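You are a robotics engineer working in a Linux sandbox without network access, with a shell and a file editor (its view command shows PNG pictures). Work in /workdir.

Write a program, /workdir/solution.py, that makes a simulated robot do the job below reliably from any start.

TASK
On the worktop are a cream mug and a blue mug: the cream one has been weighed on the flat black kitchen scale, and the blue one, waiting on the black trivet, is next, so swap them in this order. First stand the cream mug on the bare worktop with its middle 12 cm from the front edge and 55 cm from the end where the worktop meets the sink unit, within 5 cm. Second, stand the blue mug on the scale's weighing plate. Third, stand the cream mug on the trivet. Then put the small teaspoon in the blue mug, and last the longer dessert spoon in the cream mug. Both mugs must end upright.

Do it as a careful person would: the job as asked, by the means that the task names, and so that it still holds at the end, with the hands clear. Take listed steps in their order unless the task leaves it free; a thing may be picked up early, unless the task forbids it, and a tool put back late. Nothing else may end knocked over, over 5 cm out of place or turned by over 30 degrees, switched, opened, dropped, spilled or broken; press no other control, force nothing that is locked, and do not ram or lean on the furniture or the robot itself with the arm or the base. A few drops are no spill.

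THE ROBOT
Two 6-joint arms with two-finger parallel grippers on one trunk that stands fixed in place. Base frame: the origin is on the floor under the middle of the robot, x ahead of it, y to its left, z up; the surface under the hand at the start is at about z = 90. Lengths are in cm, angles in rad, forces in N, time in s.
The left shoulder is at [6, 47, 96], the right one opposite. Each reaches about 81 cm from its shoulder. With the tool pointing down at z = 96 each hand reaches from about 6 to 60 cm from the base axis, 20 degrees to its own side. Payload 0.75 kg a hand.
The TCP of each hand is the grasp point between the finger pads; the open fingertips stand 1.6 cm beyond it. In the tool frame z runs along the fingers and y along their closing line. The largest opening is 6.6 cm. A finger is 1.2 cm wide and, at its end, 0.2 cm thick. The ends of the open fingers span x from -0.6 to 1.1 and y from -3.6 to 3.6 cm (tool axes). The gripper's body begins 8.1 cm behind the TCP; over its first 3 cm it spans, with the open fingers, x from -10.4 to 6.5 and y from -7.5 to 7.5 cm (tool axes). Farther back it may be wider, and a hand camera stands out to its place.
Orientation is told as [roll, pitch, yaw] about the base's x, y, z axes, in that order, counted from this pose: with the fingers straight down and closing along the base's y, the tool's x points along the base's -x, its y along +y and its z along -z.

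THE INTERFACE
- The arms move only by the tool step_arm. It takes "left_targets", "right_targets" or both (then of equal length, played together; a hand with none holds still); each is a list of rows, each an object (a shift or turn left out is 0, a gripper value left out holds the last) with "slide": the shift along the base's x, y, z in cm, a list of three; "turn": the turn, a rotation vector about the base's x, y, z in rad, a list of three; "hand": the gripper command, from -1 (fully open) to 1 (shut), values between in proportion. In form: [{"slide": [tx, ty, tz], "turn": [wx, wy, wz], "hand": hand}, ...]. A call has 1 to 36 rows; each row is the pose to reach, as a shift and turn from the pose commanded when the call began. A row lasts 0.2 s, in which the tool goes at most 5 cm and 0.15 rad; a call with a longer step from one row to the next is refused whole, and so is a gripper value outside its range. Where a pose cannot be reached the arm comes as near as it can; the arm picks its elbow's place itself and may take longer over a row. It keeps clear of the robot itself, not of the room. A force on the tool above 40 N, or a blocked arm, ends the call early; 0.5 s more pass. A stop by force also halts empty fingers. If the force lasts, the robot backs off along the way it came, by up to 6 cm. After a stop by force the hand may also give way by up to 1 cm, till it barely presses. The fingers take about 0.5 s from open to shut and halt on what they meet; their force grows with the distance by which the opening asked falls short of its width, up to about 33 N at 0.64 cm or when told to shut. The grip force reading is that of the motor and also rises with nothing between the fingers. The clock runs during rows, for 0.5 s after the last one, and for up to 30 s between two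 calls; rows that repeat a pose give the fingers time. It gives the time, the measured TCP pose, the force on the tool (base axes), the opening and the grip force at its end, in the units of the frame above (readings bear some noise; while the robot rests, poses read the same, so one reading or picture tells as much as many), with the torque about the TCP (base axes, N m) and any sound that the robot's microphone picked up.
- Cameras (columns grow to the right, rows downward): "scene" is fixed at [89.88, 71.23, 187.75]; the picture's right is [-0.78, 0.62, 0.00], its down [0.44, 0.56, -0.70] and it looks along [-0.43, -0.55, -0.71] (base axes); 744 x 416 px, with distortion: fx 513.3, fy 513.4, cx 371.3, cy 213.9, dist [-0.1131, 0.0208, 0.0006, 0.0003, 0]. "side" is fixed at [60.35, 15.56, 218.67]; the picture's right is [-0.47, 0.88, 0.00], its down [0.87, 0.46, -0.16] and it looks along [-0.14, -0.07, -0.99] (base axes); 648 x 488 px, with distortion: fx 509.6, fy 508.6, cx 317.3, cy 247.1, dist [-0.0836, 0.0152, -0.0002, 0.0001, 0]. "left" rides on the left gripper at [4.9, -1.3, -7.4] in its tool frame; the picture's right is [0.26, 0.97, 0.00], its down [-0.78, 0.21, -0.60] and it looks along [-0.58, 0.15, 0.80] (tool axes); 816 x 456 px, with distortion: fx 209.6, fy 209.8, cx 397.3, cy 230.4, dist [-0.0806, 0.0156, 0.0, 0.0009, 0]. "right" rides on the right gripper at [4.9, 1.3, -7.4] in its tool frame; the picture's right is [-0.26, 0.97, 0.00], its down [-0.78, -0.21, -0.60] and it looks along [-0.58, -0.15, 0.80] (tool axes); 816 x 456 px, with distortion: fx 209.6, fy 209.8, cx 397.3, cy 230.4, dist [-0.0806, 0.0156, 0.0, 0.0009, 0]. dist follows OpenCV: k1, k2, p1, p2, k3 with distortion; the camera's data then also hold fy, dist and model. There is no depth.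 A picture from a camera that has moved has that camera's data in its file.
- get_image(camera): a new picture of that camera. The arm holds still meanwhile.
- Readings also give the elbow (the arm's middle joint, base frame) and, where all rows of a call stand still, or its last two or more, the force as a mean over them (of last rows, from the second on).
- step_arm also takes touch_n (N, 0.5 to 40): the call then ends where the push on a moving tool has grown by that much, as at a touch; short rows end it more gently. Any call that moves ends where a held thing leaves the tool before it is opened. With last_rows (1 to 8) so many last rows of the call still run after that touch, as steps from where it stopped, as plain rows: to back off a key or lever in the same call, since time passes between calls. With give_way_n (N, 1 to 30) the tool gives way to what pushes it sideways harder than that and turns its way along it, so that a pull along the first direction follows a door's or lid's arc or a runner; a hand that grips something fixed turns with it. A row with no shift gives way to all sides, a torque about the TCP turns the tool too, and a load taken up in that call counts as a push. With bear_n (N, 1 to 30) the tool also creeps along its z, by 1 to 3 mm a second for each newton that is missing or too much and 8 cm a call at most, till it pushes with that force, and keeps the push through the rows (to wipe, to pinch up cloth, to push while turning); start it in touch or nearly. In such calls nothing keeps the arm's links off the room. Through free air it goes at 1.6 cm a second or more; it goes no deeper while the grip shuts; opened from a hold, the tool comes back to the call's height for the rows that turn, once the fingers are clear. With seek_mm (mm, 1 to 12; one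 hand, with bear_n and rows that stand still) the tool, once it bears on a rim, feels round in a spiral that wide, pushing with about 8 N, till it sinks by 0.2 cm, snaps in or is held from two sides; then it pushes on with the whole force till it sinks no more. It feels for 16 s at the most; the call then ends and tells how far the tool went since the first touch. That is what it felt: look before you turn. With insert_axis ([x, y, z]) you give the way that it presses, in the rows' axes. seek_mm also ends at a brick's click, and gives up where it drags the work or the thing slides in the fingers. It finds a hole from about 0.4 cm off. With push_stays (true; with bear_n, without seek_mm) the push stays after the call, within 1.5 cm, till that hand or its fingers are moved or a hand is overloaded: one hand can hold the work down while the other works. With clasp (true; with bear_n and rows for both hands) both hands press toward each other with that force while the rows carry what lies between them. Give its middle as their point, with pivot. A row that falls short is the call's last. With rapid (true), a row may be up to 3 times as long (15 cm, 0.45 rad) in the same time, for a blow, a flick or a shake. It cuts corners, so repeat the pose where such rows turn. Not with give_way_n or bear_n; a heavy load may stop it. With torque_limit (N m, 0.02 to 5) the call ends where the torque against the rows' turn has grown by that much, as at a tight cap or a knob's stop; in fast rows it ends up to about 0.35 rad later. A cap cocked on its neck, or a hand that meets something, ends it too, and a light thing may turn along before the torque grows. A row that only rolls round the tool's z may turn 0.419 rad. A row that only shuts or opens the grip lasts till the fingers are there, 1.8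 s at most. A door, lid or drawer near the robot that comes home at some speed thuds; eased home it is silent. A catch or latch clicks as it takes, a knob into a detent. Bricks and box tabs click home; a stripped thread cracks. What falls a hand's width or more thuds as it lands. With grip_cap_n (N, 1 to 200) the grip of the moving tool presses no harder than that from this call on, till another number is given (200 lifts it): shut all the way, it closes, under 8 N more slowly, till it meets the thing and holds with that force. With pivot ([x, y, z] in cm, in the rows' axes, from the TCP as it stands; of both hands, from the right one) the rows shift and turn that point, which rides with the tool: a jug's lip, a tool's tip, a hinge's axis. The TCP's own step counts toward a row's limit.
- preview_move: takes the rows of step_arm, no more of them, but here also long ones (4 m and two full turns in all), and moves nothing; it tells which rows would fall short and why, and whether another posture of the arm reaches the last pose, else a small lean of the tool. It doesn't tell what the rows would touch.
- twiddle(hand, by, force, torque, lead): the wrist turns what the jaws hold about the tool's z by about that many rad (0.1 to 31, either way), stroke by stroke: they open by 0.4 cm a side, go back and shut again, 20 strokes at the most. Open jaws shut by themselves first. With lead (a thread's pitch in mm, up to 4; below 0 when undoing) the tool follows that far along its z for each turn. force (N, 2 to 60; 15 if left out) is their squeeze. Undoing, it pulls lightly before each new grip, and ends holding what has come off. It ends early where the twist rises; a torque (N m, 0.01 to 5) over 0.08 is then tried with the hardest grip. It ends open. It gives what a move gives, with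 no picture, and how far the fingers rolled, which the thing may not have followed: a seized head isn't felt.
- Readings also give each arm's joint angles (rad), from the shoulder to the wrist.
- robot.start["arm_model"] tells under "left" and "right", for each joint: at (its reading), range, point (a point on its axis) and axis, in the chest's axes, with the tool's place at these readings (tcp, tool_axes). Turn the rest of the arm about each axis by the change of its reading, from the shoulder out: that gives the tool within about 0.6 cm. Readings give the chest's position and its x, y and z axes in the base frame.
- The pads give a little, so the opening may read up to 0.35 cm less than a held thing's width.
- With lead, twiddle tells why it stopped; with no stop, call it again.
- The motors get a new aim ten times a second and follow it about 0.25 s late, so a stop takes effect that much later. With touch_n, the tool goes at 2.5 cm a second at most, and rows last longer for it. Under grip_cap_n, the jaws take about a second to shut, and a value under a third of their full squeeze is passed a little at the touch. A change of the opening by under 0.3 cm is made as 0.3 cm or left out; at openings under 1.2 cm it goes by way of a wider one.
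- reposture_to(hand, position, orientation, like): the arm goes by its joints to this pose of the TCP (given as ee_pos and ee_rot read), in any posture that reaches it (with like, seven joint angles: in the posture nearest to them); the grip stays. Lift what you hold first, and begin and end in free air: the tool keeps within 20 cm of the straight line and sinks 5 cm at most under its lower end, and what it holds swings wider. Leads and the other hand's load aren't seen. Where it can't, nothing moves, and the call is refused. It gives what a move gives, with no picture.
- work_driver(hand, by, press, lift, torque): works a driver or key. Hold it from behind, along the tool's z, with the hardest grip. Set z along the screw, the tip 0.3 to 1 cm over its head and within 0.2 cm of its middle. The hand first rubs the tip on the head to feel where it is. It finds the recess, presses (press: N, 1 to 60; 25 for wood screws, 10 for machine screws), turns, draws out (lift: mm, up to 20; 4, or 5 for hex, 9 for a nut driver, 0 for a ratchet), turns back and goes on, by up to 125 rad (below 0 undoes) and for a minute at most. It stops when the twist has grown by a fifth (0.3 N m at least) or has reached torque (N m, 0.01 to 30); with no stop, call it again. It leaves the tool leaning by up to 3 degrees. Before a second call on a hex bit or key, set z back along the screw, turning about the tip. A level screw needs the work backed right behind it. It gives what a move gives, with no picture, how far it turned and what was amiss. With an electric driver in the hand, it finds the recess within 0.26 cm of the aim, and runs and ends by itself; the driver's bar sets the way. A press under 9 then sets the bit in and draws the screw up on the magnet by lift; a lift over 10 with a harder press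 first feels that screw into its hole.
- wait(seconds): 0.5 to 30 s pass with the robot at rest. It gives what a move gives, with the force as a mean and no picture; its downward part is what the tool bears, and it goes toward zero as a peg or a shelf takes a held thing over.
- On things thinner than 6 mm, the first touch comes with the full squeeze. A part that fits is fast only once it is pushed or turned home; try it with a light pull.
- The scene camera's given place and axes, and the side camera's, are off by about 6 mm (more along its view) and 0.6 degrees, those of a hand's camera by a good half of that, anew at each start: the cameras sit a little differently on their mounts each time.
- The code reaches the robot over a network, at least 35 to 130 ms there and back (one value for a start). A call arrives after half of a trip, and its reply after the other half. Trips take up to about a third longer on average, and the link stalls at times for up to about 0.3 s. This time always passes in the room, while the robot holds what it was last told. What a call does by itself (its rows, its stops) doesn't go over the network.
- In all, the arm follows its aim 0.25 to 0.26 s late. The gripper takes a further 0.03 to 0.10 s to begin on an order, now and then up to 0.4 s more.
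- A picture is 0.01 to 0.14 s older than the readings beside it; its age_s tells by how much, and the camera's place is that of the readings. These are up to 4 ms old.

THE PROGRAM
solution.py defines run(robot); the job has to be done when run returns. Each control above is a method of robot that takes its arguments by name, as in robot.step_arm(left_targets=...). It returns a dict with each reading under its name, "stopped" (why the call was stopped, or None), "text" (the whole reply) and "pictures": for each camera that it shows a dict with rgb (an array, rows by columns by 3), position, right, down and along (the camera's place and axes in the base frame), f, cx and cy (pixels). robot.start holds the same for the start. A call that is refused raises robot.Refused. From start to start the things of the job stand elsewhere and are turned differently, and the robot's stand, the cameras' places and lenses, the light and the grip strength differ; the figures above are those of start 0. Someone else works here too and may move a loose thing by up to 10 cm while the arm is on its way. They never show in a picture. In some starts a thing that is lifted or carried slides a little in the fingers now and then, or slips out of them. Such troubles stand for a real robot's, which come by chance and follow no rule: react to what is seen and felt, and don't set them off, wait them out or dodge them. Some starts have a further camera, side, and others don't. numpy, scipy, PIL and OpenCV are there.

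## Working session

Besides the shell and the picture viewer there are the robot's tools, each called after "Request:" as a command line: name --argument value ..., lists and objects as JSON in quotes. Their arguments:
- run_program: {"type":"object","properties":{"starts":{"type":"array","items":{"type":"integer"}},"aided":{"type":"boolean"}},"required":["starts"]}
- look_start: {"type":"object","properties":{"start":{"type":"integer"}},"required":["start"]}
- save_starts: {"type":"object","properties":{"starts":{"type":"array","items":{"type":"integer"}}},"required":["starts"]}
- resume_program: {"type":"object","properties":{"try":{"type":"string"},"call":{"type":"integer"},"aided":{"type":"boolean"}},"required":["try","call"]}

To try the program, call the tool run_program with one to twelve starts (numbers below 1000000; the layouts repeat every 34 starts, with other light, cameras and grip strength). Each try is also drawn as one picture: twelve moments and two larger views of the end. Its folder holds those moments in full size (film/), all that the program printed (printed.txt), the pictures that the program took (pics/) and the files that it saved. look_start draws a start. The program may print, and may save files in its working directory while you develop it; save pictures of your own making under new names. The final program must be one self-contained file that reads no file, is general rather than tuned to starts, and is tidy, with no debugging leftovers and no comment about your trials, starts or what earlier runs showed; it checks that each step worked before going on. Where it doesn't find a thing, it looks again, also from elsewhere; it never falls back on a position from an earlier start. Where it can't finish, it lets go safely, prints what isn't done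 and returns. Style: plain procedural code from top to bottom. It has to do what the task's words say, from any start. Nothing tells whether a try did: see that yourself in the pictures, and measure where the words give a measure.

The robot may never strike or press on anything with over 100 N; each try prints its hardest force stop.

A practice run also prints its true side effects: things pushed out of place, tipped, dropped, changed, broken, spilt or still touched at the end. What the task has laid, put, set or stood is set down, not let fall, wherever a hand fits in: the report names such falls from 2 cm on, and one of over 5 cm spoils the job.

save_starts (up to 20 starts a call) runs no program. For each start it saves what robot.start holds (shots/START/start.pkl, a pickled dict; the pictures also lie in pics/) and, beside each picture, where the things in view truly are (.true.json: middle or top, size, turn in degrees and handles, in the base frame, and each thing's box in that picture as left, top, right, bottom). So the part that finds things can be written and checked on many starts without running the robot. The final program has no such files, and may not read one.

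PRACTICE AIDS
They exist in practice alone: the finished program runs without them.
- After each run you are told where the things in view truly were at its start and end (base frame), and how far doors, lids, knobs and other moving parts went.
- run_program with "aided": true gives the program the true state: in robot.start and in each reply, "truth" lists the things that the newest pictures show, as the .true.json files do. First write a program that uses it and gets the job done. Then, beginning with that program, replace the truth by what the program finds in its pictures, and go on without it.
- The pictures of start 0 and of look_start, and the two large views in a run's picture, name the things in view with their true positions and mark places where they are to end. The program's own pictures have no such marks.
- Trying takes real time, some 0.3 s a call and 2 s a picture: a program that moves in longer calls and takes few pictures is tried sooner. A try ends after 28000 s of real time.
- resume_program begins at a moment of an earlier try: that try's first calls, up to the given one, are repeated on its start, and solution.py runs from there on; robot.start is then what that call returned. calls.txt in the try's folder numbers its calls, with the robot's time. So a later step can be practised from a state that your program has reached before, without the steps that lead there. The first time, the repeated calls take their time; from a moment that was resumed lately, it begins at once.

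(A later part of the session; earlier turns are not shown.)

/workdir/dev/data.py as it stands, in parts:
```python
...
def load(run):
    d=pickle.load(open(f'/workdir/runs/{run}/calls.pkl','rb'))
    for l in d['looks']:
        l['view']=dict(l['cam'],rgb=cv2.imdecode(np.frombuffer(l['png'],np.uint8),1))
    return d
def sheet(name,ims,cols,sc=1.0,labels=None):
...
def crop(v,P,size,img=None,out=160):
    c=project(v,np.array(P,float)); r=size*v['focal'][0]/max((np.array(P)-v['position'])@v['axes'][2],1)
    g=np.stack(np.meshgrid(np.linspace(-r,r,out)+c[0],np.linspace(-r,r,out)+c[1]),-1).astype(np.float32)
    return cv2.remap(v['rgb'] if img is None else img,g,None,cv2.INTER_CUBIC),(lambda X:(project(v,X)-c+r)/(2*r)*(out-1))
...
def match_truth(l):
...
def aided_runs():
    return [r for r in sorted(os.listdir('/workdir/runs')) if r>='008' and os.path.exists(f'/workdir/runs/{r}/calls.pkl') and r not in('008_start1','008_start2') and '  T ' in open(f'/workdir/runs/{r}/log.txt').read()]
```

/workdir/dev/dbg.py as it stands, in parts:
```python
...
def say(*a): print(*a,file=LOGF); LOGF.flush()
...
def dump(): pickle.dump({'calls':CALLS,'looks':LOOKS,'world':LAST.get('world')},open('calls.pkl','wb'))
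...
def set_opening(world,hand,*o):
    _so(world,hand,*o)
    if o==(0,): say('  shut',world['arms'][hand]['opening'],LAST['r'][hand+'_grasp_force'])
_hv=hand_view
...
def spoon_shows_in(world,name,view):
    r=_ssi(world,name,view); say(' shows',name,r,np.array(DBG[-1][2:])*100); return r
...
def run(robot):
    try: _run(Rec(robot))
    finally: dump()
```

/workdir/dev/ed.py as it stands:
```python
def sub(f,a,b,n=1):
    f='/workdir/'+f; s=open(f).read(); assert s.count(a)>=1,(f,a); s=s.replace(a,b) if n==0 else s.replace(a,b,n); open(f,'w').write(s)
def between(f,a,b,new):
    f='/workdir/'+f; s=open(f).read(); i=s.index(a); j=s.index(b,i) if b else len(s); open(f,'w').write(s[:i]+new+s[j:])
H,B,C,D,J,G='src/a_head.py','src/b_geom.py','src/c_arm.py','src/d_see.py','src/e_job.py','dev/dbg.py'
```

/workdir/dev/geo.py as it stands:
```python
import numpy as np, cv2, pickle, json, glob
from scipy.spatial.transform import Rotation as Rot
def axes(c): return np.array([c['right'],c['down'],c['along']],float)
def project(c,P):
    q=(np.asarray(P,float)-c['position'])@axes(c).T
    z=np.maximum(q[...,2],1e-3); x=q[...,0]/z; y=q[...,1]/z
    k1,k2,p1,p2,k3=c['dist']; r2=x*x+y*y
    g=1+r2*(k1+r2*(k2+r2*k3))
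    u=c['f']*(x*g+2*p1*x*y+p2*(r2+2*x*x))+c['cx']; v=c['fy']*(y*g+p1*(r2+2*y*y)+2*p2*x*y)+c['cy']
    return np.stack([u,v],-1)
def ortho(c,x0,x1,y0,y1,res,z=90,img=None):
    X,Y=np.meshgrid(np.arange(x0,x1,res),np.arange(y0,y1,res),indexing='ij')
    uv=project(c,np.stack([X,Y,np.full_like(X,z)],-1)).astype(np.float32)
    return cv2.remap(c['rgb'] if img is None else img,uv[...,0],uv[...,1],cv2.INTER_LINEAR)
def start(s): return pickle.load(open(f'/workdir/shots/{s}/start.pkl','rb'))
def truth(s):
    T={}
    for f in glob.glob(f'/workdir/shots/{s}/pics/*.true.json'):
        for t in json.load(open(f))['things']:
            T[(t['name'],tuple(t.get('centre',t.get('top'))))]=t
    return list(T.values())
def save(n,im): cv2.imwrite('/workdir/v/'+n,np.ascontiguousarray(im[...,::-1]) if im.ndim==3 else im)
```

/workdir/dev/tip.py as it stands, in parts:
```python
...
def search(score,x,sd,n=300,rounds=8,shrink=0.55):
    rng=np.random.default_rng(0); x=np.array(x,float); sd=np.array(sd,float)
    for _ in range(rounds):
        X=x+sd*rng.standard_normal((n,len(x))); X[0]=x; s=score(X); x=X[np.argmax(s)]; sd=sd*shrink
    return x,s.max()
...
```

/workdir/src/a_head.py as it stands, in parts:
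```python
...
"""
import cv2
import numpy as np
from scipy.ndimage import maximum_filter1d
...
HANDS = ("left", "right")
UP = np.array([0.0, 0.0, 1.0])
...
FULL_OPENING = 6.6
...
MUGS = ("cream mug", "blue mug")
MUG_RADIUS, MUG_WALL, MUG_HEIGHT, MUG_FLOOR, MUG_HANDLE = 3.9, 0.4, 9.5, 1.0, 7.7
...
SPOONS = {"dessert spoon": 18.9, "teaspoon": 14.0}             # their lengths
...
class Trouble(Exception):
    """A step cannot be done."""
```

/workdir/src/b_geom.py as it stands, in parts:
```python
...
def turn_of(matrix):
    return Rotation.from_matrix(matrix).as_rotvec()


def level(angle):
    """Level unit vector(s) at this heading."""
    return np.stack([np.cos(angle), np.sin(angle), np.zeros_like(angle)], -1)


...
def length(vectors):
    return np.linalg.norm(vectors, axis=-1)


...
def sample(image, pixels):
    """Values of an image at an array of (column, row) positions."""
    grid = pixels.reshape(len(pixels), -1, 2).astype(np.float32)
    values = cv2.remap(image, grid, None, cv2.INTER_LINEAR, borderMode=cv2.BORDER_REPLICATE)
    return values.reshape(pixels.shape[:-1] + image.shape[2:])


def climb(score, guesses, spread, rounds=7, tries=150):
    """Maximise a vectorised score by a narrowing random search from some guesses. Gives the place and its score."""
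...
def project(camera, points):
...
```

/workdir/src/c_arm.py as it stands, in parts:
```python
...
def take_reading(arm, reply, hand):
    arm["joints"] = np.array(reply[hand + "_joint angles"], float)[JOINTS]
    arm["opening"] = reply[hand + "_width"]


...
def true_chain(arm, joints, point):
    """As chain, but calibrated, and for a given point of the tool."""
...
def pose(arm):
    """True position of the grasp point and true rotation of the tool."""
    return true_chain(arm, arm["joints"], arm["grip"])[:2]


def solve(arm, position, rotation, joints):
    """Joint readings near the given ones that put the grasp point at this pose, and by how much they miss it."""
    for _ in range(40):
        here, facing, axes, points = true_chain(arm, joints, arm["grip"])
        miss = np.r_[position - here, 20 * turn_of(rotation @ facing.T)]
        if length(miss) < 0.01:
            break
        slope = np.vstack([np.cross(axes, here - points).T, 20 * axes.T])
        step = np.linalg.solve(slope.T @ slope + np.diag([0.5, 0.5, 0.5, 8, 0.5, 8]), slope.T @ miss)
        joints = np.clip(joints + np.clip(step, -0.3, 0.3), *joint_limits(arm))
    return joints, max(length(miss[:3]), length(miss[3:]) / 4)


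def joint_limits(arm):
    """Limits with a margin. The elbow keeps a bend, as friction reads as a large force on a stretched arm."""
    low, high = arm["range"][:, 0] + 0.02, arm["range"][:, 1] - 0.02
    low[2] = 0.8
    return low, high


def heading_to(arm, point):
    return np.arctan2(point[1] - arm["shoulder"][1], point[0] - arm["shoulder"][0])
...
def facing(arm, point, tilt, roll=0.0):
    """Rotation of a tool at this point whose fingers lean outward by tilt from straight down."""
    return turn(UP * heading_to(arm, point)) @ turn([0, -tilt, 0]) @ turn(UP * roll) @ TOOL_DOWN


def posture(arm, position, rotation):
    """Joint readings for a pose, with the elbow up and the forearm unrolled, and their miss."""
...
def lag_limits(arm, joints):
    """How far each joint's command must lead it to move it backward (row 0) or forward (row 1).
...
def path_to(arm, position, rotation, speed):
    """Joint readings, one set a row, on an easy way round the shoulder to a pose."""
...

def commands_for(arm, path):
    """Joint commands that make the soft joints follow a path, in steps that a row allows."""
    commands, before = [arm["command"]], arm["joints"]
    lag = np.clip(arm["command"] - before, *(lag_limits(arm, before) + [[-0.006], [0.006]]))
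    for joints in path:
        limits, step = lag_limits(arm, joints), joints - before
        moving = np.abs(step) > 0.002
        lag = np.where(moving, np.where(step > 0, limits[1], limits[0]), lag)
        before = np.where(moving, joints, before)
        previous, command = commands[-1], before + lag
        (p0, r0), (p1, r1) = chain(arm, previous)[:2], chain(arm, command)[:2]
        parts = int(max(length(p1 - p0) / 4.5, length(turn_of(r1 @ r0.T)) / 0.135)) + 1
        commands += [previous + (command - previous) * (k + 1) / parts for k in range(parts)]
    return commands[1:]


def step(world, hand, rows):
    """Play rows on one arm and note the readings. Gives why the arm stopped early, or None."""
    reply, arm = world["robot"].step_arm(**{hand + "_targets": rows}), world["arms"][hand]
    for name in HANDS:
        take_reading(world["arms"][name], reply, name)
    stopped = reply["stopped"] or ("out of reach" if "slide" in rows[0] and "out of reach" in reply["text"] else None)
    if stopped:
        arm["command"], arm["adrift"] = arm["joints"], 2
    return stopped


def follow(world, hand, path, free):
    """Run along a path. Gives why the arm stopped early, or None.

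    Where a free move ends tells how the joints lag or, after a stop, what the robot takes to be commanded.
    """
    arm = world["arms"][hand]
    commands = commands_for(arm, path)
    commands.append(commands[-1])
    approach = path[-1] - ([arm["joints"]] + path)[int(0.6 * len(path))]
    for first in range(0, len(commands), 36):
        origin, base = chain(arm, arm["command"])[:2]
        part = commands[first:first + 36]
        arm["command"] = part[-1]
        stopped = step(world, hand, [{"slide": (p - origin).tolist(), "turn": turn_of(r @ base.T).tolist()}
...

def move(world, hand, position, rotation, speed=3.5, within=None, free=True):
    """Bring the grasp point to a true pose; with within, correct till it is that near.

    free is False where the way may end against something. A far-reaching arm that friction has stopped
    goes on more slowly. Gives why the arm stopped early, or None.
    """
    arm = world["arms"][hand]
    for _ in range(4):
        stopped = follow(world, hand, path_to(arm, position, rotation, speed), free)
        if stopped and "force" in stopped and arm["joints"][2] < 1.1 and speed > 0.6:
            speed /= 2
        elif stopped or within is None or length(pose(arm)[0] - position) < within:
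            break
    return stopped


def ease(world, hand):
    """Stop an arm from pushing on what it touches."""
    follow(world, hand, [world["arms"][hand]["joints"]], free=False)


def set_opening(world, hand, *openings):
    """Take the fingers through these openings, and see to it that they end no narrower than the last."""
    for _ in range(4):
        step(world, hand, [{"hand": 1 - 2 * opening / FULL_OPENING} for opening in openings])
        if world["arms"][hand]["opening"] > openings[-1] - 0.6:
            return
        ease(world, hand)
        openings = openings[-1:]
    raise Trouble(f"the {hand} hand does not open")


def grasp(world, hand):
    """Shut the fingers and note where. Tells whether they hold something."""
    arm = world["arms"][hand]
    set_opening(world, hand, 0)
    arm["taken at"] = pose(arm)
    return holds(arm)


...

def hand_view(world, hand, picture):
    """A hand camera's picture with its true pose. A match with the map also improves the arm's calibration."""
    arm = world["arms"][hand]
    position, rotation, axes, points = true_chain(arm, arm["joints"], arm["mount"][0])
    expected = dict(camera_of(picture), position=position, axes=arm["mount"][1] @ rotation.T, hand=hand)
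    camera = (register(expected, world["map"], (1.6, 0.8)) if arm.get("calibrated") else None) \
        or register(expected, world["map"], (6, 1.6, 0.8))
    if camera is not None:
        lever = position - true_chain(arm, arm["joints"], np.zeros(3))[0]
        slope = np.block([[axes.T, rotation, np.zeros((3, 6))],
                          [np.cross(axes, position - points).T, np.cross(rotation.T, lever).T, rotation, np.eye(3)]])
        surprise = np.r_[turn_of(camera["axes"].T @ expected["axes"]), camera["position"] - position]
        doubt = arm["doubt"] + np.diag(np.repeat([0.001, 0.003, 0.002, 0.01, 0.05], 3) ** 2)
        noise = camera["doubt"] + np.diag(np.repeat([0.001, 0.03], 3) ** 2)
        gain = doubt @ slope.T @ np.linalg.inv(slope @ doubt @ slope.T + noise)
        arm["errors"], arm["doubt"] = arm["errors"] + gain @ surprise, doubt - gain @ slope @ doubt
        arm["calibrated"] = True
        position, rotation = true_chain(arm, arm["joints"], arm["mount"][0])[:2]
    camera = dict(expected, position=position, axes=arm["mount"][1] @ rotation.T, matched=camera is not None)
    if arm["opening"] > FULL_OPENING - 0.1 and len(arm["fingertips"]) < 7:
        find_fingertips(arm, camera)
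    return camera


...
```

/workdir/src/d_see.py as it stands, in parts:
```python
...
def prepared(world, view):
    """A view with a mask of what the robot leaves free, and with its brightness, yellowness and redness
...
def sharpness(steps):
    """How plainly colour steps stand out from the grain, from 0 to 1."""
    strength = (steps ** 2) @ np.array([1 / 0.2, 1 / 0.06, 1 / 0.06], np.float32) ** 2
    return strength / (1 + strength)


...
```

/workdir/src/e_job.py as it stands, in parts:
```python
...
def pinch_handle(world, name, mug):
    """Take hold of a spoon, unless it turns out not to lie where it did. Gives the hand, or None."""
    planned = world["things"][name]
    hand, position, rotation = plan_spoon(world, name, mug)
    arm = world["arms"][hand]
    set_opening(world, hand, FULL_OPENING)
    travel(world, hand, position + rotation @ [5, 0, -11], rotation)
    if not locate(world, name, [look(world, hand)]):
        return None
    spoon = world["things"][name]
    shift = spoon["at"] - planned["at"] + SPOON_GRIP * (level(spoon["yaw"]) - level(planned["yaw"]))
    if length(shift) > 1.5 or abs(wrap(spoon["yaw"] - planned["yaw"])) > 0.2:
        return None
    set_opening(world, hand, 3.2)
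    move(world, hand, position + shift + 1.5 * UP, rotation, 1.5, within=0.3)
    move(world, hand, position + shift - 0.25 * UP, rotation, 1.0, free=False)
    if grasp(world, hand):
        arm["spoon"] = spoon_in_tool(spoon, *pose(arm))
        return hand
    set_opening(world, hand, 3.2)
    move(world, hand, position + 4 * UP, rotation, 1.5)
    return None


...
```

```bash
cd /workdir && python3 - <<'E'
import pickle,numpy as np
np.set_printoptions(precision=3,suppress=True,linewidth=200)
d=pickle.load(open('runs/013_start18/calls.pkl','rb'))['calls']
print(np.array(d[0][2]['arm_model']['left']['range']).T)
for h,idx in(('left',(204,205,206,207)),('right',(313,314,315,316))):
  for i in idx:
    n,k,r=d[i]
    rows=k.get(h+'_targets')
    print(i,n,len(rows) if rows else k,r.get('clock'),r.get(h+'_joint angles'),r.get(h+'_ee_pos'),r.get(h+'_ee_rot'),r.get(('right' if h=='left' else 'left')+'_ee_pos'))
    if i in(206,315):
        for x in rows: print('    ',np.array(x['slide']),np.array(x['turn']))
E
grep "#20[3-7] \|#31[2-7] " runs/013_start18/log.txt | cut -c1-170; for f in runs/013_start1[369]/calls.pkl runs/013_start2[234]/calls.pkl; do python3 - $f <<'E'
import pickle,sys
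d=pickle.load(open(sys.argv[1],'rb'))['calls']
for i,(n,k,r) in enumerate(d):
    for h in('left','right'):
        rows=k.get(h+'_targets')
        if rows and rows[0].get('hand')==1 and r[h+'_ee_pos'][2]<94:
            p=d[i-1][2]; print(p[h+'_ft_force'],r[h+'_ft_force'],p[h+'_ee_pos'],r[h+'_ee_pos'])
E
done
```

```text
[[-3.054 -1.815  0.     0.035 -3.054 -1.833 -3.054]
 [ 3.054  1.222  0.     3.107  3.054  2.199  3.054]]
204 step_arm 36 352.9 [0.796, -0.126, 0.0, 1.772, -0.145, 0.314, 0.134] [42.0, 11.49, 116.69] [0.051, -1.183, -0.803] [33.74, -10.89, 114.06]
205 step_arm 4 354.4 [0.796, -0.119, 0.0, 1.768, -0.122, 0.293, 0.087] [42.09, 11.11, 116.88] [0.108, -1.199, -0.875] [33.74, -10.89, 114.04]
206 step_arm 6 356.0 [0.771, 0.063, 0.0, 1.674, 0.248, 0.024, -0.288] [46.77, 7.12, 116.83] [0.188, -1.379, -0.97] [33.74, -10.88, 114.01]
     [ 0.736 -0.41  -0.02 ] [-0.017 -0.006 -0.005]
     [ 2.1   -1.663  0.041] [-0.059 -0.047 -0.018]
     [ 3.798 -3.202  0.122] [-0.11 -0.1  -0.02]
     [ 4.791 -4.843  0.215] [-0.154 -0.142 -0.021]
     [ 5.357 -5.271  0.228] [-0.166 -0.162 -0.018]
     [ 5.357 -5.271  0.228] [-0.166 -0.162 -0.018]
207 step_arm 22 361.1 [0.049, -0.319, 0.0, 1.539, -0.061, 1.883, 0.061] [31.24, 46.9, 116.68] [0.054, -0.042, 0.029] [33.72, -10.82, 113.95]
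313 step_arm 12 588.9 [0.691, -0.037, 0.0, 2.087, -0.103, -0.234, 0.14] [44.85, -14.23, 107.52] [0.182, -1.321, 0.529] [35.0, 10.3, 114.37]
314 step_arm {'left_targets': [{'slide': [-0.17902552191409882, 1.140340634760875, 0.9944312933668584], 'turn': [-0.0009024046465866076, -0.0005309849978981171, 0.013634213584435102]}, {'slide': [0.47811271043515546, 2.1930316767794125, 1.9416010366708178], 'turn': [0.0018892882824335336, 0.0019358844932199095, 0.041479272102057235]}, {'slide': [1.2445196877818745, 4.18555652085665, 1.9452681997900072], 'turn': [0.03242827831587994, 0.02728908469461011, 0.08673930744375617]}, {'slide': [2.0418153270885853, 6.810015598578431, 1.947593934783157], 'turn': [0.06886808301059007, 0.06710150074829031, 0.14645298160177384]}, {'slide': [2.8115996086771773, 10.067142843003538, 1.9539627815757115], 'turn': [0.1141466852840393, 0.11422630179156439, 0.22022123449204659]}, {'slide': [3.2857870798976307, 13.679276126920186, 1.9540654749490045], 'turn': [0.15914718874466954, 0.1751388311828463, 0.3026895089207861]}, {'slide': [3.406168263918019, 17.519189768082114, 1.9561613676263505], 'turn': [0.20427240428163895, 0.24456815339708307, 0.39155115164682375]}, {'slide': [3.0960733993566336, 21.349743628105617, 1.9588455316842328], 'turn': [0.24552424411627116, 0.32175386836960457, 0.4823810486929003]}, {'slide': [2.373455240704523, 24.969035148504553, 1.9634840882119562], 'turn': [0.2873380687778041, 0.3994141793362626, 0.561123012491021]}, {'slide': [1.3231987751667873, 28.211743159433055, 1.9710210368494927], 'turn': [0.3153522151598476, 0.48283045646143796, 0.6440932391439451]}, {'slide': [0.07773230771862671, 30.965883142469487, 1.9815743724225143], 'turn': [0.3376444357451324, 0.5621498994062046, 0.7155438344781312]}, {'slide': [-1.208696980186403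, 33.17730634785297, 1.994260368323637], 'turn': [0.35149938516528634, 0.6350906899349474, 0.778796807734325]}, {'slide': [-2.3933632193585623, 34.843364100191145, 1.990105400139143], 'turn': [0.361670585293295, 0.6961984618940282, 0.8262250418145285]}, {'slide': [-3.318632550921059, 36.016082229040954, 2.02662634638061], 'turn': [0.36677901263258794, 0.7416571680025674, 0.8639840367594842]}, {'slide': [-3.909775873702216, 36.65065712599423, 2.0659881385032435], 'turn': [0.3680311932958748, 0.7698550547221803, 0.8832976968052573]}, {'slide': [-4.087862431391784, 36.87286575390395, 2.0550766418518833], 'turn': [0.3690913805949486, 0.780222499005893, 0.89085537543582]}, {'slide': [-4.087862431391784, 36.87286575390395, 2.0550766418518833], 'turn': [0.3690913805949486, 0.780222499005893, 0.89085537543582]}]} 592.9 [0.691, -0.038, 0.0, 2.089, -0.101, -0.232, 0.14] [44.79, -14.29, 107.46] [0.187, -1.319, 0.524] [31.41, 47.13, 116.06]
315 step_arm 4 594.6 [0.696, -0.105, 0.0, 1.957, -0.321, -0.005, 0.353] [45.01, -14.39, 112.63] [0.117, -1.293, 0.576] [31.39, 47.14, 116.1]
     [0.252 0.057 2.369] [-0.015  0.012 -0.003]
     [ 0.08  -0.136  5.838] [-0.015  0.01  -0.01 ]
     [-0.058 -0.176  7.559] [-0.014  0.01  -0.012]
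     [-0.058 -0.176  7.559] [-0.014  0.01  -0.012]
316 step_arm 11 597.5 [0.721, -0.068, 0.0, 1.389, -0.017, 1.199, 0.056] [39.76, -17.78, 117.54] [0.019, -0.623, 0.66] [31.35, 47.14, 116.17]
  move r #203 x1 t=345.0 [ 33.4 -11.2 114. ] err [0.15 0.4  0.14] [-0.2  0.2  0.2] lag [  4. -29.  17.  -0. -21.   7.] w 6.6 F [1.8, 0.4, 8.4]
  move l #205 x2 t=354.4 [ 42.8  12.8 116.7] err [ 0.09 -0.36 -0.25] [ 0.6  0.7 -0.4] lag [ -4.  -7.  10. -23. -27.  15.] w 0.83 F [-8.8, 8.1, -5.0]
  move l #206 x1 t=356.0 [ 48.7   7.3 116.7] err [-0.75  1.22 -0.31] [ 2.   2.5 -0.9] lag [0. 0. 0. 0. 0. 0.] w 0.83 F [-10.8, 8.3, -2.7]
  move r #313 x1 t=588.9 [ 44.4 -13.4 108.6] err [ 0.41 -0.9  -1.31] [-2.4  2.9 -0.8] lag [  7. -51.  13.  44. -15. -41.] w 6.6 F [11.3, 7.6, -3.2]
  move l #314 x1 t=592.9 [ 31.  47. 116.] err [0.11 0.08 0.09] [-0.1 -0.1 -0.7] lag [  1. -29.  -5.   1.  -3.  12.] w 6.6 F [5.3, -0.5, -3.4]
  move r #315 x1 t=594.6 [ 44.8 -14.4 114. ] err [ 0.05  0.02 -1.57] [-1.6  0.8 -0.3] lag [0. 0. 0. 0. 0. 0.] w 6.6 F [1.7, -2.2, -8.7]
[4.4, -4.8, 16.3] [4.1, -5.1, 16.5] [35.9, 10.21, 91.66] [35.92, 10.22, 91.67]
[5.9, -3.9, 15.1] [6.4, -2.7, 15.7] [43.02, 28.54, 91.62] [43.07, 28.58, 91.62]
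[2.8, 0.9, 12.8] [6.5, 6.5, 15.3] [35.95, -30.67, 91.65] [35.92, -30.46, 91.63]
[4.0, -6.8, 19.7] [-2.1, -0.1, 18.5] [29.28, 15.29, 91.66] [29.07, 15.38, 91.62]
[0.5, 0.9, 21.6] [2.7, -0.8, 15.5] [32.15, -23.2, 91.91] [32.43, -23.26, 91.92]
[0.3, 2.1, 17.8] [-3.0, 1.4, 16.9] [32.72, -28.01, 91.6] [32.54, -27.93, 91.58]
[2.3, -1.1, 12.4] [3.7, -3.4, 13.1] [28.93, 15.37, 91.5] [28.91, 15.37, 91.5]
[4.1, -2.0, 16.3] [5.6, 0.4, 12.6] [31.66, 23.61, 91.91] [31.84, 23.85, 91.86]
[2.2, 3.5, 16.7] [-1.1, 0.2, 13.3] [29.43, -28.27, 91.59] [29.45, -28.26, 91.59]
[5.9, -5.2, 16.8] [-0.3, -0.2, 13.6] [36.82, 25.73, 91.73] [36.66, 25.77, 91.73]
[5.2, 2.6, 15.4] [-0.2, 0.3, 12.8] [31.87, -25.42, 91.8] [31.72, -25.44, 91.79]
```

```bash
cd /workdir/dev && cat offline.py | head -30; cat > v2.py <<'E'
from data import *
ims=[];lab=[]
for run in('013_start13','013_start22'):
    d=load(run)
    for l in d['looks']:
        if 'spoon_is_in' in l['where']:
            m=l['things']['blue mug']['at']+9.5*UP
            ims.append(crop(l['view'],m,7,out=300)[0]); lab.append(f"{run[-2:]} {l['name']} {l['call']}")
sheet('a.png',ims,4,labels=lab)
d=load('013_start21'); ls=[l for l in d['looks'] if l['name']=='right']
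sheet('b.png',[ls[1]['view']['rgb'],ls[4]['view']['rgb']],1)
E
python3 v2.py
```

```text
import sys; sys.path.insert(0,'/workdir/dev')
import glob, pickle, json
exec(''.join(open(f).read() for f in sorted(glob.glob('/workdir/src/[a-y]_*.py'))))
from geo import start, truth, save
np.set_printoptions(linewidth=200,suppress=True,precision=2)
DBG=[]; DBG2=[]
class Fake:
    def __init__(s,st): s.start=st
```

View /workdir/v/a.png

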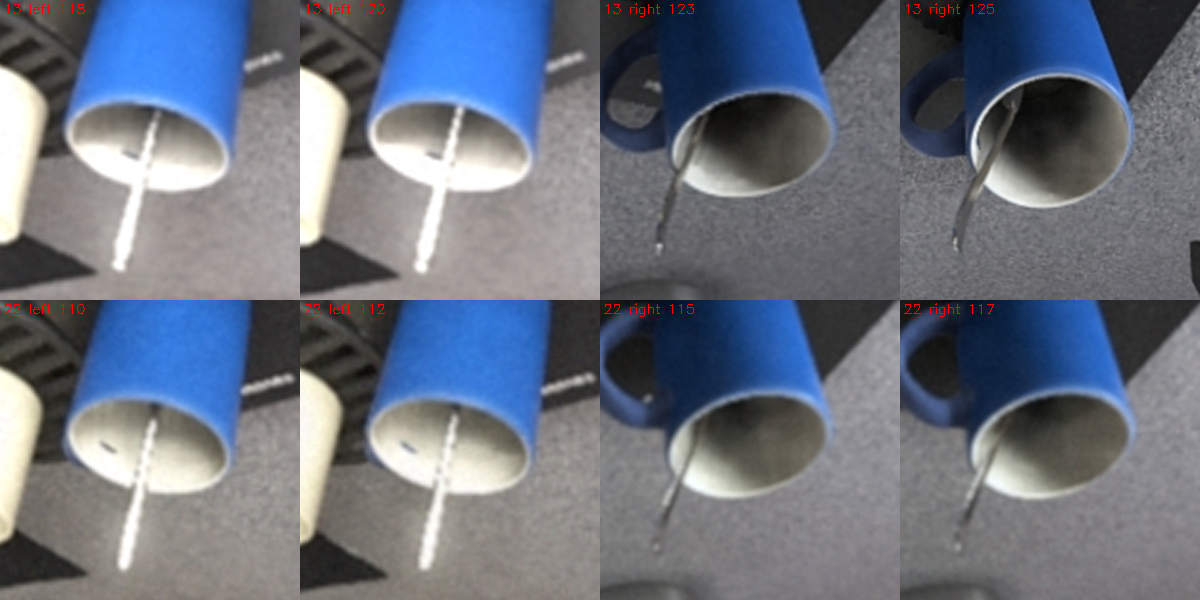

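View /workdir/v/b.png

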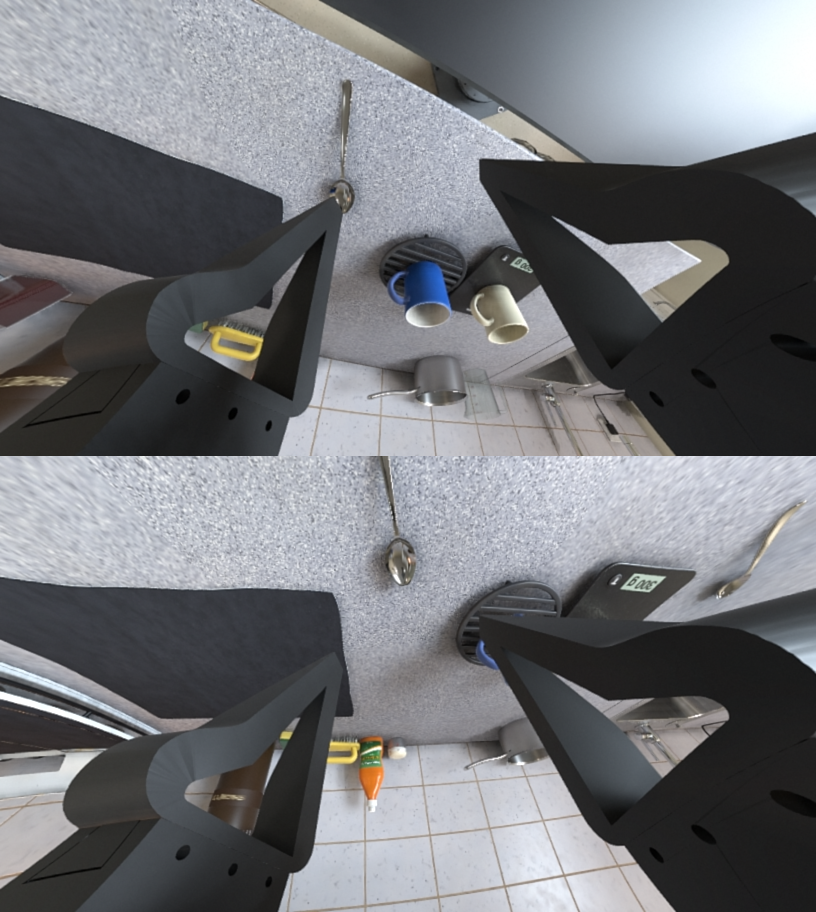

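```bash
cd /workdir/dev && python3 - <<'E'
from ed import *
sub(H,'import cv2\n','import re\n\nimport cv2\n')
between(C,'def solve(','def joint_limits','''def solve(arm, position, rotation, joints):
    """Joint readings near the given ones that put the grasp point at this pose, and by how much they miss it.

    A nearly straight wrist would have to whirl to swing sideways; there the forearm stays unrolled instead.
    """
    for _ in range(40):
        here, turned, axes, points = true_chain(arm, joints, arm["grip"])
        bent, sideways = np.clip(abs(joints[4]) / 0.3 - 0.6, 0, 1), np.cross(axes[4], axes[5])
        basis = 20 * np.array([axes[4], axes[5], np.copysign(bent, sideways @ axes[3]) * sideways])
        miss = np.r_[position - here, basis @ turn_of(rotation @ turned.T)]
        slope = np.vstack([np.cross(axes, here - points).T, basis @ axes.T])
        miss[5] -= 20 * (1 - bent) * joints[3]
        slope[5, 3] += 20 * (1 - bent)
        if length(miss) < 0.01:
            break
        change = np.linalg.solve(slope.T @ slope + np.diag([0.5, 0.5, 0.5, 8, 0.5, 8]), slope.T @ miss)
        joints = np.clip(joints + np.clip(change, -0.3, 0.3), *joint_limits(arm))
    return joints, max(length(miss[:3]), length(miss[3:]) / 4)


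''')
between(C,'def commands_for','def move(world','''def commands_for(arm, path):
    """Joint commands that make the soft joints follow a path."""
    commands, before = [], arm["joints"]
    lag = np.clip(arm["command"] - before, *(lag_limits(arm, before) + [[-0.006], [0.006]]))
    for joints in path:
        limits, change = lag_limits(arm, joints), joints - before
        moving = np.abs(change) > 0.002
        lag = np.where(moving, np.where(change > 0, limits[1], limits[0]), lag)
        before = np.where(moving, joints, before)
        commands.append(before + lag)
    return commands + commands[-1:]


def step(world, hand, rows):
    """Play rows on one arm and note the readings. Gives the reply."""
    reply, arm = world["robot"].step_arm(**{hand + "_targets": rows}), world["arms"][hand]
    for name in HANDS:
        take_reading(world["arms"][name], reply, name)
    if reply["stopped"]:
        arm["command"], arm["adrift"] = arm["joints"], 2
    return reply


def play(world, hand, commands):
    """Send joint commands as rows of an allowed length. Gives why the arm stopped early, or None."""
    arm = world["arms"][hand]
    queue = [arm["command"]]
    for command in commands:
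        (p0, r0), (p1, r1) = chain(arm, queue[-1])[:2], chain(arm, command)[:2]
        parts = int(max(length(p1 - p0) / 4.5, length(turn_of(r1 @ r0.T)) / 0.135)) + 1
        queue += list(np.linspace(queue[-1], command, parts + 1)[1:])
    for first in range(1, len(queue), 36):
        origin, base = chain(arm, arm["command"])[:2]
        part = queue[first:first + 36]
        arm["command"] = part[-1]
        reply = step(world, hand, [{"slide": (p - origin).tolist(), "turn": turn_of(r @ base.T).tolist()}
                                   for p, r, _, _ in (chain(arm, command) for command in part)])
        short = re.search(r"out of reach.*?row (\\d+)", reply["text"])
        if short and not reply["stopped"]:
            arm["command"], arm["adrift"] = part[min(int(short[1]), len(part)) - 1], 1
        if short or reply["stopped"]:
            return reply["stopped"] or "fell short"
    return None


def follow(world, hand, path, free):
    """Run along a path. Gives why the arm stopped early, or None.

    Where a free move ends tells how the joints lag or, after a stop, what the robot takes to be commanded.
    """
    arm = world["arms"][hand]
    approach = path[-1] - ([arm["joints"]] + path)[int(0.6 * len(path))]
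    stopped = play(world, hand, commands_for(arm, path))
    if stopped or not free:
        return stopped
    if arm["adrift"]:
        arm["command"], arm["adrift"] = arm["command"] + arm["joints"] - path[-1], arm["adrift"] - 1
        return None
    surprise = np.clip(arm["command"] - arm["joints"] - lag_limits(arm, arm["joints"]), -0.015, 0.015)
    for joint in (0, 1, 2, 4):
        if abs(approach[joint]) > 0.002:
            side = int(approach[joint] > 0)
            arm["lag bias"][side, joint] += 0.7 * surprise[side, joint]
    return None


''')
between(C,'def move(world','def grasp(','''def move(world, hand, position, rotation, speed=3.5, within=None, free=True):
    """Bring the grasp point to a true pose; with within, correct till it is that near.

    free is False where the way may end against something. An arm that fell short of a row, or that friction
    has stopped far out, goes on more slowly. Gives why the arm stopped early, or None.
    """
    arm = world["arms"][hand]
    for _ in range(4):
        stopped = follow(world, hand, path_to(arm, position, rotation, speed), free)
        if stopped == "fell short" or stopped and "force" in stopped and arm["joints"][2] < 1.1 and speed > 0.6:
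            speed /= 2
        elif stopped or within is None or length(pose(arm)[0] - position) < within:
            break
    return stopped


def ease(world, hand):
    """Leave an arm where it is, but stop it from pushing on what it touches."""
    arm = world["arms"][hand]
    play(world, hand, [arm["joints"] + [0.6, 0.4] @ lag_limits(arm, arm["joints"])])


def set_opening(world, hand, *openings):
    """Take the fingers through these openings. If they are cut short, the arm eases its push and they go on."""
    for _ in range(4):
        reply = step(world, hand, [{"hand": 1 - 2 * opening / FULL_OPENING} for opening in openings])
        if not reply["stopped"] and world["arms"][hand]["opening"] > openings[-1] - 0.6:
            return
        ease(world, hand)
        openings = openings[-1:]
    raise Trouble(f"the fingers of the {hand} hand are stuck")


''')
sub(J,'''    move(world, hand, position + shift - 0.25 * UP, rotation, 1.0, free=False)
''','''    move(world, hand, position + shift - 0.25 * UP, rotation, 1.0, free=False)
    ease(world, hand)
''')
sub(G,"def hand_view(world","_ease=ease\ndef ease(world,hand):\n    p=pose(world['arms'][hand])[0]; _ease(world,hand); say('  ease',pose(world['arms'][hand])[0]-p,'F',LAST['r'][hand+'_ft_force'])\ndef hand_view(world")
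sub(G,"LAST['r'][hand+'_grasp_force'])","LAST['r'][hand+'_grasp_force'],'F',LAST['r'][hand+'_ft_force'])")
E
cat > t_sing.py <<'E'
from data import *
d=load('013_start18')
l=[l for l in d['looks'] if l['call']>200][0]; arm=l['arms']['left']; print(arm['errors'])
for t in (0.3,0.8,1.0,1.1,1.2,1.3,1.4,1.5,1.7,1.9):
    P=np.array([48.7,7.3,116.7]); R=facing(arm,P,t); j,m=posture(arm,P,R); print(t,j,round(m,3),np.degrees(turn_of(true_chain(arm,j,arm['grip'])[1]@R.T)))
E
python3 t_sing.py; cat t_in.py | head -30
```

```text
[-0.02 -0.   -0.    0.06  0.02 -0.02 -0.   -0.    0.    0.08  0.05  0.06  0.63  0.66  0.02]
0.3 [ 0.78  0.62  0.8  -0.06  2.18  0.03] 29.724 [30.59 31.82 -0.01]
0.8 [ 0.79  0.34  0.95 -0.08  1.04  0.04] 0.0 [-0. -0.  0.]
1.0 [ 0.79  0.21  1.25 -0.09  0.67  0.05] 0.002 [-0.    0.   -0.01]
1.1 [ 0.79  0.16  1.36 -0.1   0.5   0.06] 0.002 [-0.    0.   -0.01]
1.2 [ 0.78  0.13  1.47 -0.02  0.33 -0.01] 0.001 [-0.37  0.29 -1.19]
1.3 [ 0.78  0.11  1.55 -0.    0.16 -0.04] 0.0 [-0.28  0.17 -1.15]
1.4 [ 0.78  0.11  1.63  0.   -0.01 -0.04] 0.0 [-0.14  0.06 -0.82]
1.5 [ 0.78  0.11  1.69  0.   -0.18 -0.04] 0.005 [-0.04  0.   -0.47]
1.7 [ 0.79  0.15  1.78 -0.01 -0.5  -0.03] 0.002 [0.   0.   0.01]
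1.9 [ 0.79  0.22  1.81 -0.03 -0.81 -0.01] 0.0 [-0. -0. -0.]
from data import *
import offline; offline.SG=float(os.environ["SG"]); IP=[];IN=[];P=[];N=[];prev=False
for run in sys.argv[1:] or aided_runs():
    d=load(run); first=True; T={}
    for l in d['looks'][4:]:
        T.update(match_truth(l))
        if l['name'] not in HANDS or len(l['things'])<4 or 'carry_mug' in l['where'] or 'dip_spoon' in l['where']: continue
        own='spoon_is_in' in l['where'] and l['where'][0]=='look_round' and not prev
        prev='spoon_is_in' in l['where']
        v=None
        for n in MUGS:
            if n not in T: continue
            full=any(k in T and T[k]['tilt']>30 and length((T[k]['at']-T[n]['at'])[:2])<12 and length((T[k]['at']+SPOONS[k]/2*level(T[k]['yaw'])-T[n]['at'])[:2])<5.5 for k in SPOONS)
            to=l['view']['position']-T[n]['at']-MUG_HEIGHT*UP; el=np.degrees(np.arcsin(to[2]/length(to)))
            if el<22 or length(to)>36 or length(l['things'][n]['at']-T[n]['at'])>1: continue
            v=v or prepared({'arms':l['arms']},l['view'])
            ok=spoon_shows_in({'things':l['things']},n,v); r=[int(run.split('start')[1]),l['call'],own,el,ok,*DBG[-1][2:]]
            if r[-1]>0.9 and not(r[0]==20 and r[1]>125): (P if full else N).append(r); (IP if full else IN).append((r[5],crop(v,T[n]["at"]+9.5*UP,5,out=130)[0]))
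    prev=False
P=np.array(P,float);N=np.array(N,float)
print(P[P[:,2]>0]); print('other positives',len(P),P[:,4].mean(),np.percentile(P[:,5],[0,25,50])); print('neg',len(N),N[:,4].mean(),np.percentile(N[:,5],[50,75,90,100])); print(N[np.argsort(-N[:,5])[:6]])
IN.sort(key=lambda x:-x[0]); IP.sort(key=lambda x:x[0]); A=IN[:24:2]+IP[::3][:12]; sheet('a.png',[a[1] for a in A],12,labels=['%.2f'%a[0] for a in A])
```

```bash
cd /workdir/dev && grep -n "def aided_runs" -A6 data.py; cat > in_data.py <<'E'
from data import *
out=[]
for run in aided_runs():
    d=load(run); T={}
    for l in d['looks'][4:]:
        if not l['truth']: continue
        T.update(match_truth(l))
        if l['name'] not in HANDS or len(l['things'])<4 or 'carry_mug' in l['where']: continue
        for n in MUGS:
            if n not in T: continue
            mid=lambda k:T[k]['at']+SPOONS[k]/2*level(T[k]['yaw'])
            near=[k for k in SPOONS if k in T and T[k]['tilt']>30 and length((mid(k)-T[n]['at'])[:2])<6.5]
            full=any(T[k]['at'][2]<T[n]['at'][2]+2 for k in near)
            if near and not full: continue
            to=l['view']['position']-T[n]['at']-MUG_HEIGHT*UP; el=np.degrees(np.arcsin(to[2]/length(to)))
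            if el<22 or length(to)>36 or length(l['things'][n]['at']-T[n]['at'])>1 or T[n]['tilt']>5: continue
            v=prepared({'arms':l['arms']},l['view'])
            ring=T[n]['at']+MUG_HEIGHT*UP+4*level(np.arange(12)*np.pi/6)
            if sample(v['free'],project(v,np.array([ring,ring+4*UP]))).mean()<0.9: continue
            w={'things':dict(l['things']),'arms':l['arms']}; 
            w['edge'],w['end']=T.get('edge',22),T.get('end',50)
            out.append({'run':run,'call':l['call'],'name':n,'full':full,'own':'spoon_is_in' in l['where'] and length(to)<30,'el':el,'dist':length(to),'png':l['png'],'cam':l['cam'],'arms':l['arms'],'things':l['things'],'true':T[n]['at']})
pickle.dump(out,open('/workdir/cache/in.pkl','wb'))
print(len(out),sum(o['full'] for o in out),sum(o['own'] for o in out),sum(o['own'] and o['full'] for o in out))
E
time python3 in_data.py
```

```text
63:def aided_runs():
64-    return [r for r in sorted(os.listdir('/workdir/runs')) if r>='008' and os.path.exists(f'/workdir/runs/{r}/calls.pkl') and r not in('008_start1','008_start2') and '  T ' in open(f'/workdir/runs/{r}/log.txt').read()]
232 113 55 43
real	0m37.161s
user	0m35.202s
sys	0m1.516s
```

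```bash
cd /workdir/dev && cat > t_in2.py <<'E'
from data import *
S=pickle.load(open('/workdir/cache/in.pkl','rb'))
def handle_score(world,name,view,GAP=0.75,K=1.0):
    mouth = world["things"][name]["at"] + MUG_HEIGHT * UP
    heights = np.linspace(-3.4, 4.0, 20).reshape(5, 4, 1)
    def lines(leans):
        heading, outward, aside = leans.T[:, :, None, None]
        return mouth + 3.3 * level(heading) + heights * (UP + (0.35 + 0.2 * np.tanh(outward))[..., None] * level(heading) + 0.3*np.tanh(aside)[..., None] * level(heading + np.pi / 2))
    def ridge(leans):
        points = lines(leans)
        rays = points - view["position"]
        across = np.cross(rays, points[:, -1:, -1:] - points[:, :1, :1])
        across *= GAP / length(across)[..., None]
        left, on, right = (sample(view["colour"], project(view, points + k * across)).mean(2) for k in (-1, 0, 1))
        sharp = np.minimum(sharpness(K*(on - left)), sharpness(K*(on - right))) * (((on - left) * (on - right)).sum(-1) > 0)
        through = view["position"] + rays * (mouth[2] - view["position"][2]) / rays[..., 2:]
        seen = ((heights[..., 0] > 0) | (length(through - mouth) < 3.5)).all(-1) * sample(view["free"], project(view, points)).min(-1)
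        return (sharp * seen).sum(1) / (seen.sum(1) + 1)
    guesses = np.outer(np.arange(90) * np.pi / 45, [1, 0, 0])
    best, score = climb(ridge, guesses, [0.05, 0.7, 0.7], 4, 300)
    return score, lines(best[None])[0]
if __name__=='__main__':
    R=[]; IM=[]
    V=[(0.75,1.0),(0.6,1.0),(0.75,2.0)]
    for o in S:
        v=prepared({'arms':o['arms']},dict(o['cam'],rgb=cv2.imdecode(np.frombuffer(o['png'],np.uint8),1)))
        w={'things':o['things']}
        r=[handle_score(w,o['name'],v,*p) for p in V]; old=spoon_shows_in(w,o['name'],v)
        R.append([o['full'],o['own'],old,*[x[0] for x in r]])
        im,f=crop(v,o['true']+9.5*UP,8,out=200); im=np.ascontiguousarray(im)
        for p in f(r[0][1].reshape(-1,3))[::2]: cv2.circle(im,tuple(p.astype(int)),1,(255,0,0),-1)
        IM.append(im)
    R=np.array(R,float); P=R[:,0]>0; O=R[:,1]>0
    print('old',R[P&O,2].mean(),R[P,2].mean(),R[~P,2].mean())
    for k in range(3,R.shape[1]): print(V[k-3],'own pos',np.percentile(R[P&O,k],[0,10,25,50]),'pos',np.percentile(R[P,k],[0,10,25,50]),'neg',np.percentile(R[~P,k],[50,90,97,100]),'own neg',R[~P&O,k].max())
    a=[i for i in np.argsort(R[:,3]) if P[i]][:12]+[i for i in np.argsort(-R[:,3]) if not P[i]][:12]
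    sheet('a.png',[IM[i] for i in a],6,labels=['%.2f %s %d'%(R[i,3],S[i]['run'][9:],S[i]['call']) for i in a])
E
time python3 t_in2.py
```

```text
old 0.813953488372093 0.7433628318584071 0.0
(0.75, 1.0) own pos [0.42 0.57 0.61 0.68] pos [0.21 0.34 0.56 0.63] neg [0.36 0.61 0.68 0.79] own neg 0.6564058661460876
(0.6, 1.0) own pos [0.43 0.54 0.59 0.67] pos [0.18 0.32 0.54 0.61] neg [0.28 0.55 0.65 0.74] own neg 0.5810600519180298
(0.75, 2.0) own pos [0.61 0.7  0.74 0.78] pos [0.35 0.52 0.7  0.75] neg [0.54 0.71 0.75 0.82] own neg 0.725367546081543
real	0m31.379s
user	0m31.098s
sys	0m0.464s
```

View /workdir/v/a.png

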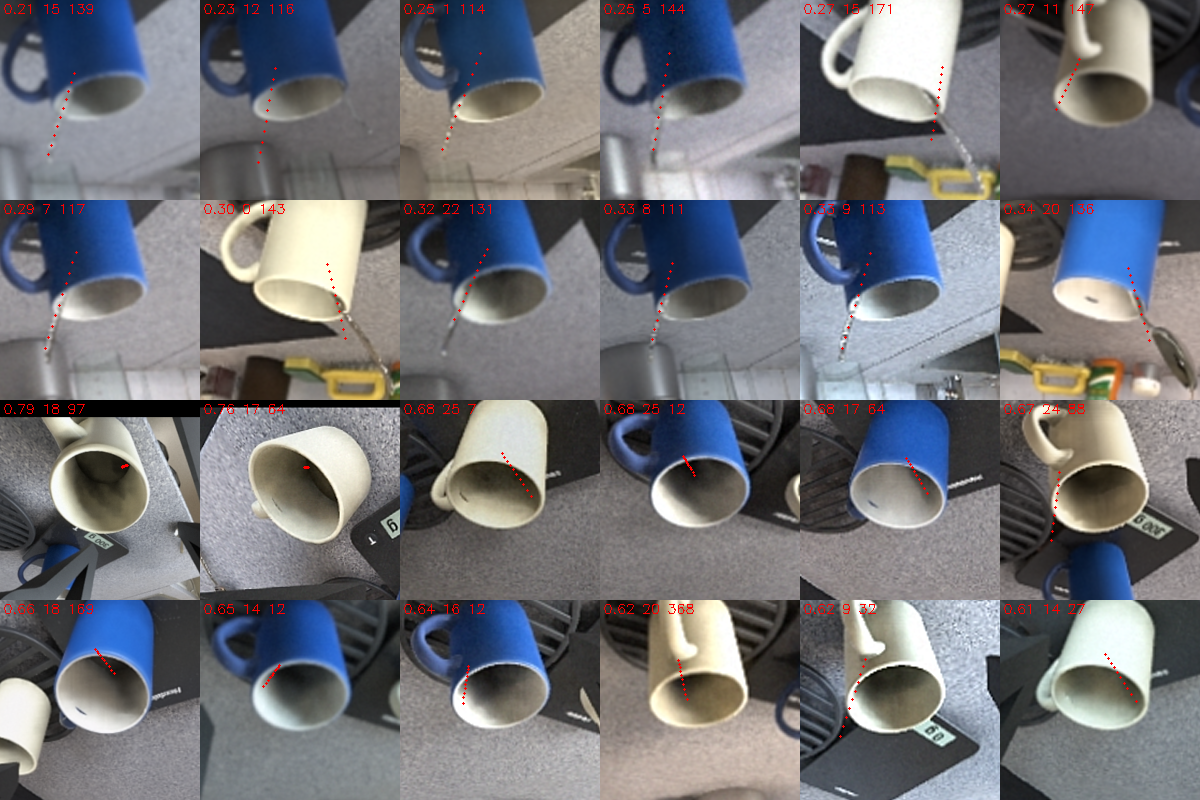

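```bash
cd /workdir/dev && python3 - <<'E'
s=open('t_in2.py').read()
a=s.index('def handle_score'); b=s.index("if __name__")
s=s[:a]+'''def handle_score(world,name,view,GAP=0.6,K=1.5,SPAN=1.5):
    mouth = world["things"][name]["at"] + MUG_HEIGHT * UP
    away = mouth - view["position"]
    heights = np.r_[np.linspace(-3.6, -0.6, 8), np.linspace(0.7, 3.8, 12)].reshape(5, 4, 1)
    def lines(leans):
        heading, outward, aside = (np.tanh(leans) * [SPAN, 0.25, 0.3] + [np.arctan2(away[1], away[0]), 0.4, 0]).T[:, :, None, None]
        slope = UP + outward[..., None] * level(heading) + aside[..., None] * level(heading + np.pi / 2)
        return mouth + 3.3 * level(heading) + heights * slope
    def ridge(leans):
        points = lines(leans)
        rays = points - view["position"]
        across = np.cross(rays, points[:, -1:, -1:] - points[:, :1, :1])
        across *= GAP / length(across)[..., None]
        left, on, right = (sample(view["colour"], project(view, points + k * across)).mean(2) for k in (-1, 0, 1))
        sharp = np.minimum(sharpness(K*(on - left)), sharpness(K*(on - right))) * (((on - left) * (on - right)).sum(-1) > 0)
        through = view["position"] + rays * away[2] / rays[..., 2:]
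        inside = length(through - mouth)
        seen = np.where(heights[..., 0] > 0, inside > 4.1, inside < 3.4).all(-1) * sample(view["free"], project(view, points)).min(-1)
        return (sharp * seen).sum(1) / (seen.sum(1) + 1)
    guesses = np.outer(np.arctanh(np.linspace(-0.98, 0.98, 60)), [1, 0, 0])
    best, score = climb(ridge, guesses, [0.07, 0.7, 0.7], 4, 300)
    return score, lines(best[None])[0]
'''+s[b:]
s=s.replace('V=[(0.75,1.0),(0.6,1.0),(0.75,2.0)]','V=[(0.6,1.5,1.5),(0.6,1.5,1.2),(0.75,1.5,1.5)]')
open('t_in2.py','w').write(s)
E
time python3 t_in2.py
```

```text
old 0.813953488372093 0.7433628318584071 0.0
(0.6, 1.5, 1.5) own pos [0.13 0.58 0.65 0.72] pos [0.1  0.32 0.6  0.71] neg [0.17 0.3  0.48 0.63] own neg 0.4689461290836334
(0.6, 1.5, 1.2) own pos [0.12 0.35 0.64 0.72] pos [0.07 0.17 0.37 0.7 ] neg [0.15 0.24 0.46 0.51] own neg 0.46802499890327454
(0.75, 1.5, 1.5) own pos [0.17 0.59 0.65 0.73] pos [0.17 0.35 0.61 0.72] neg [0.2  0.37 0.52 0.69] own neg 0.5099254250526428
real	0m25.227s
user	0m24.901s
sys	0m0.492s
```

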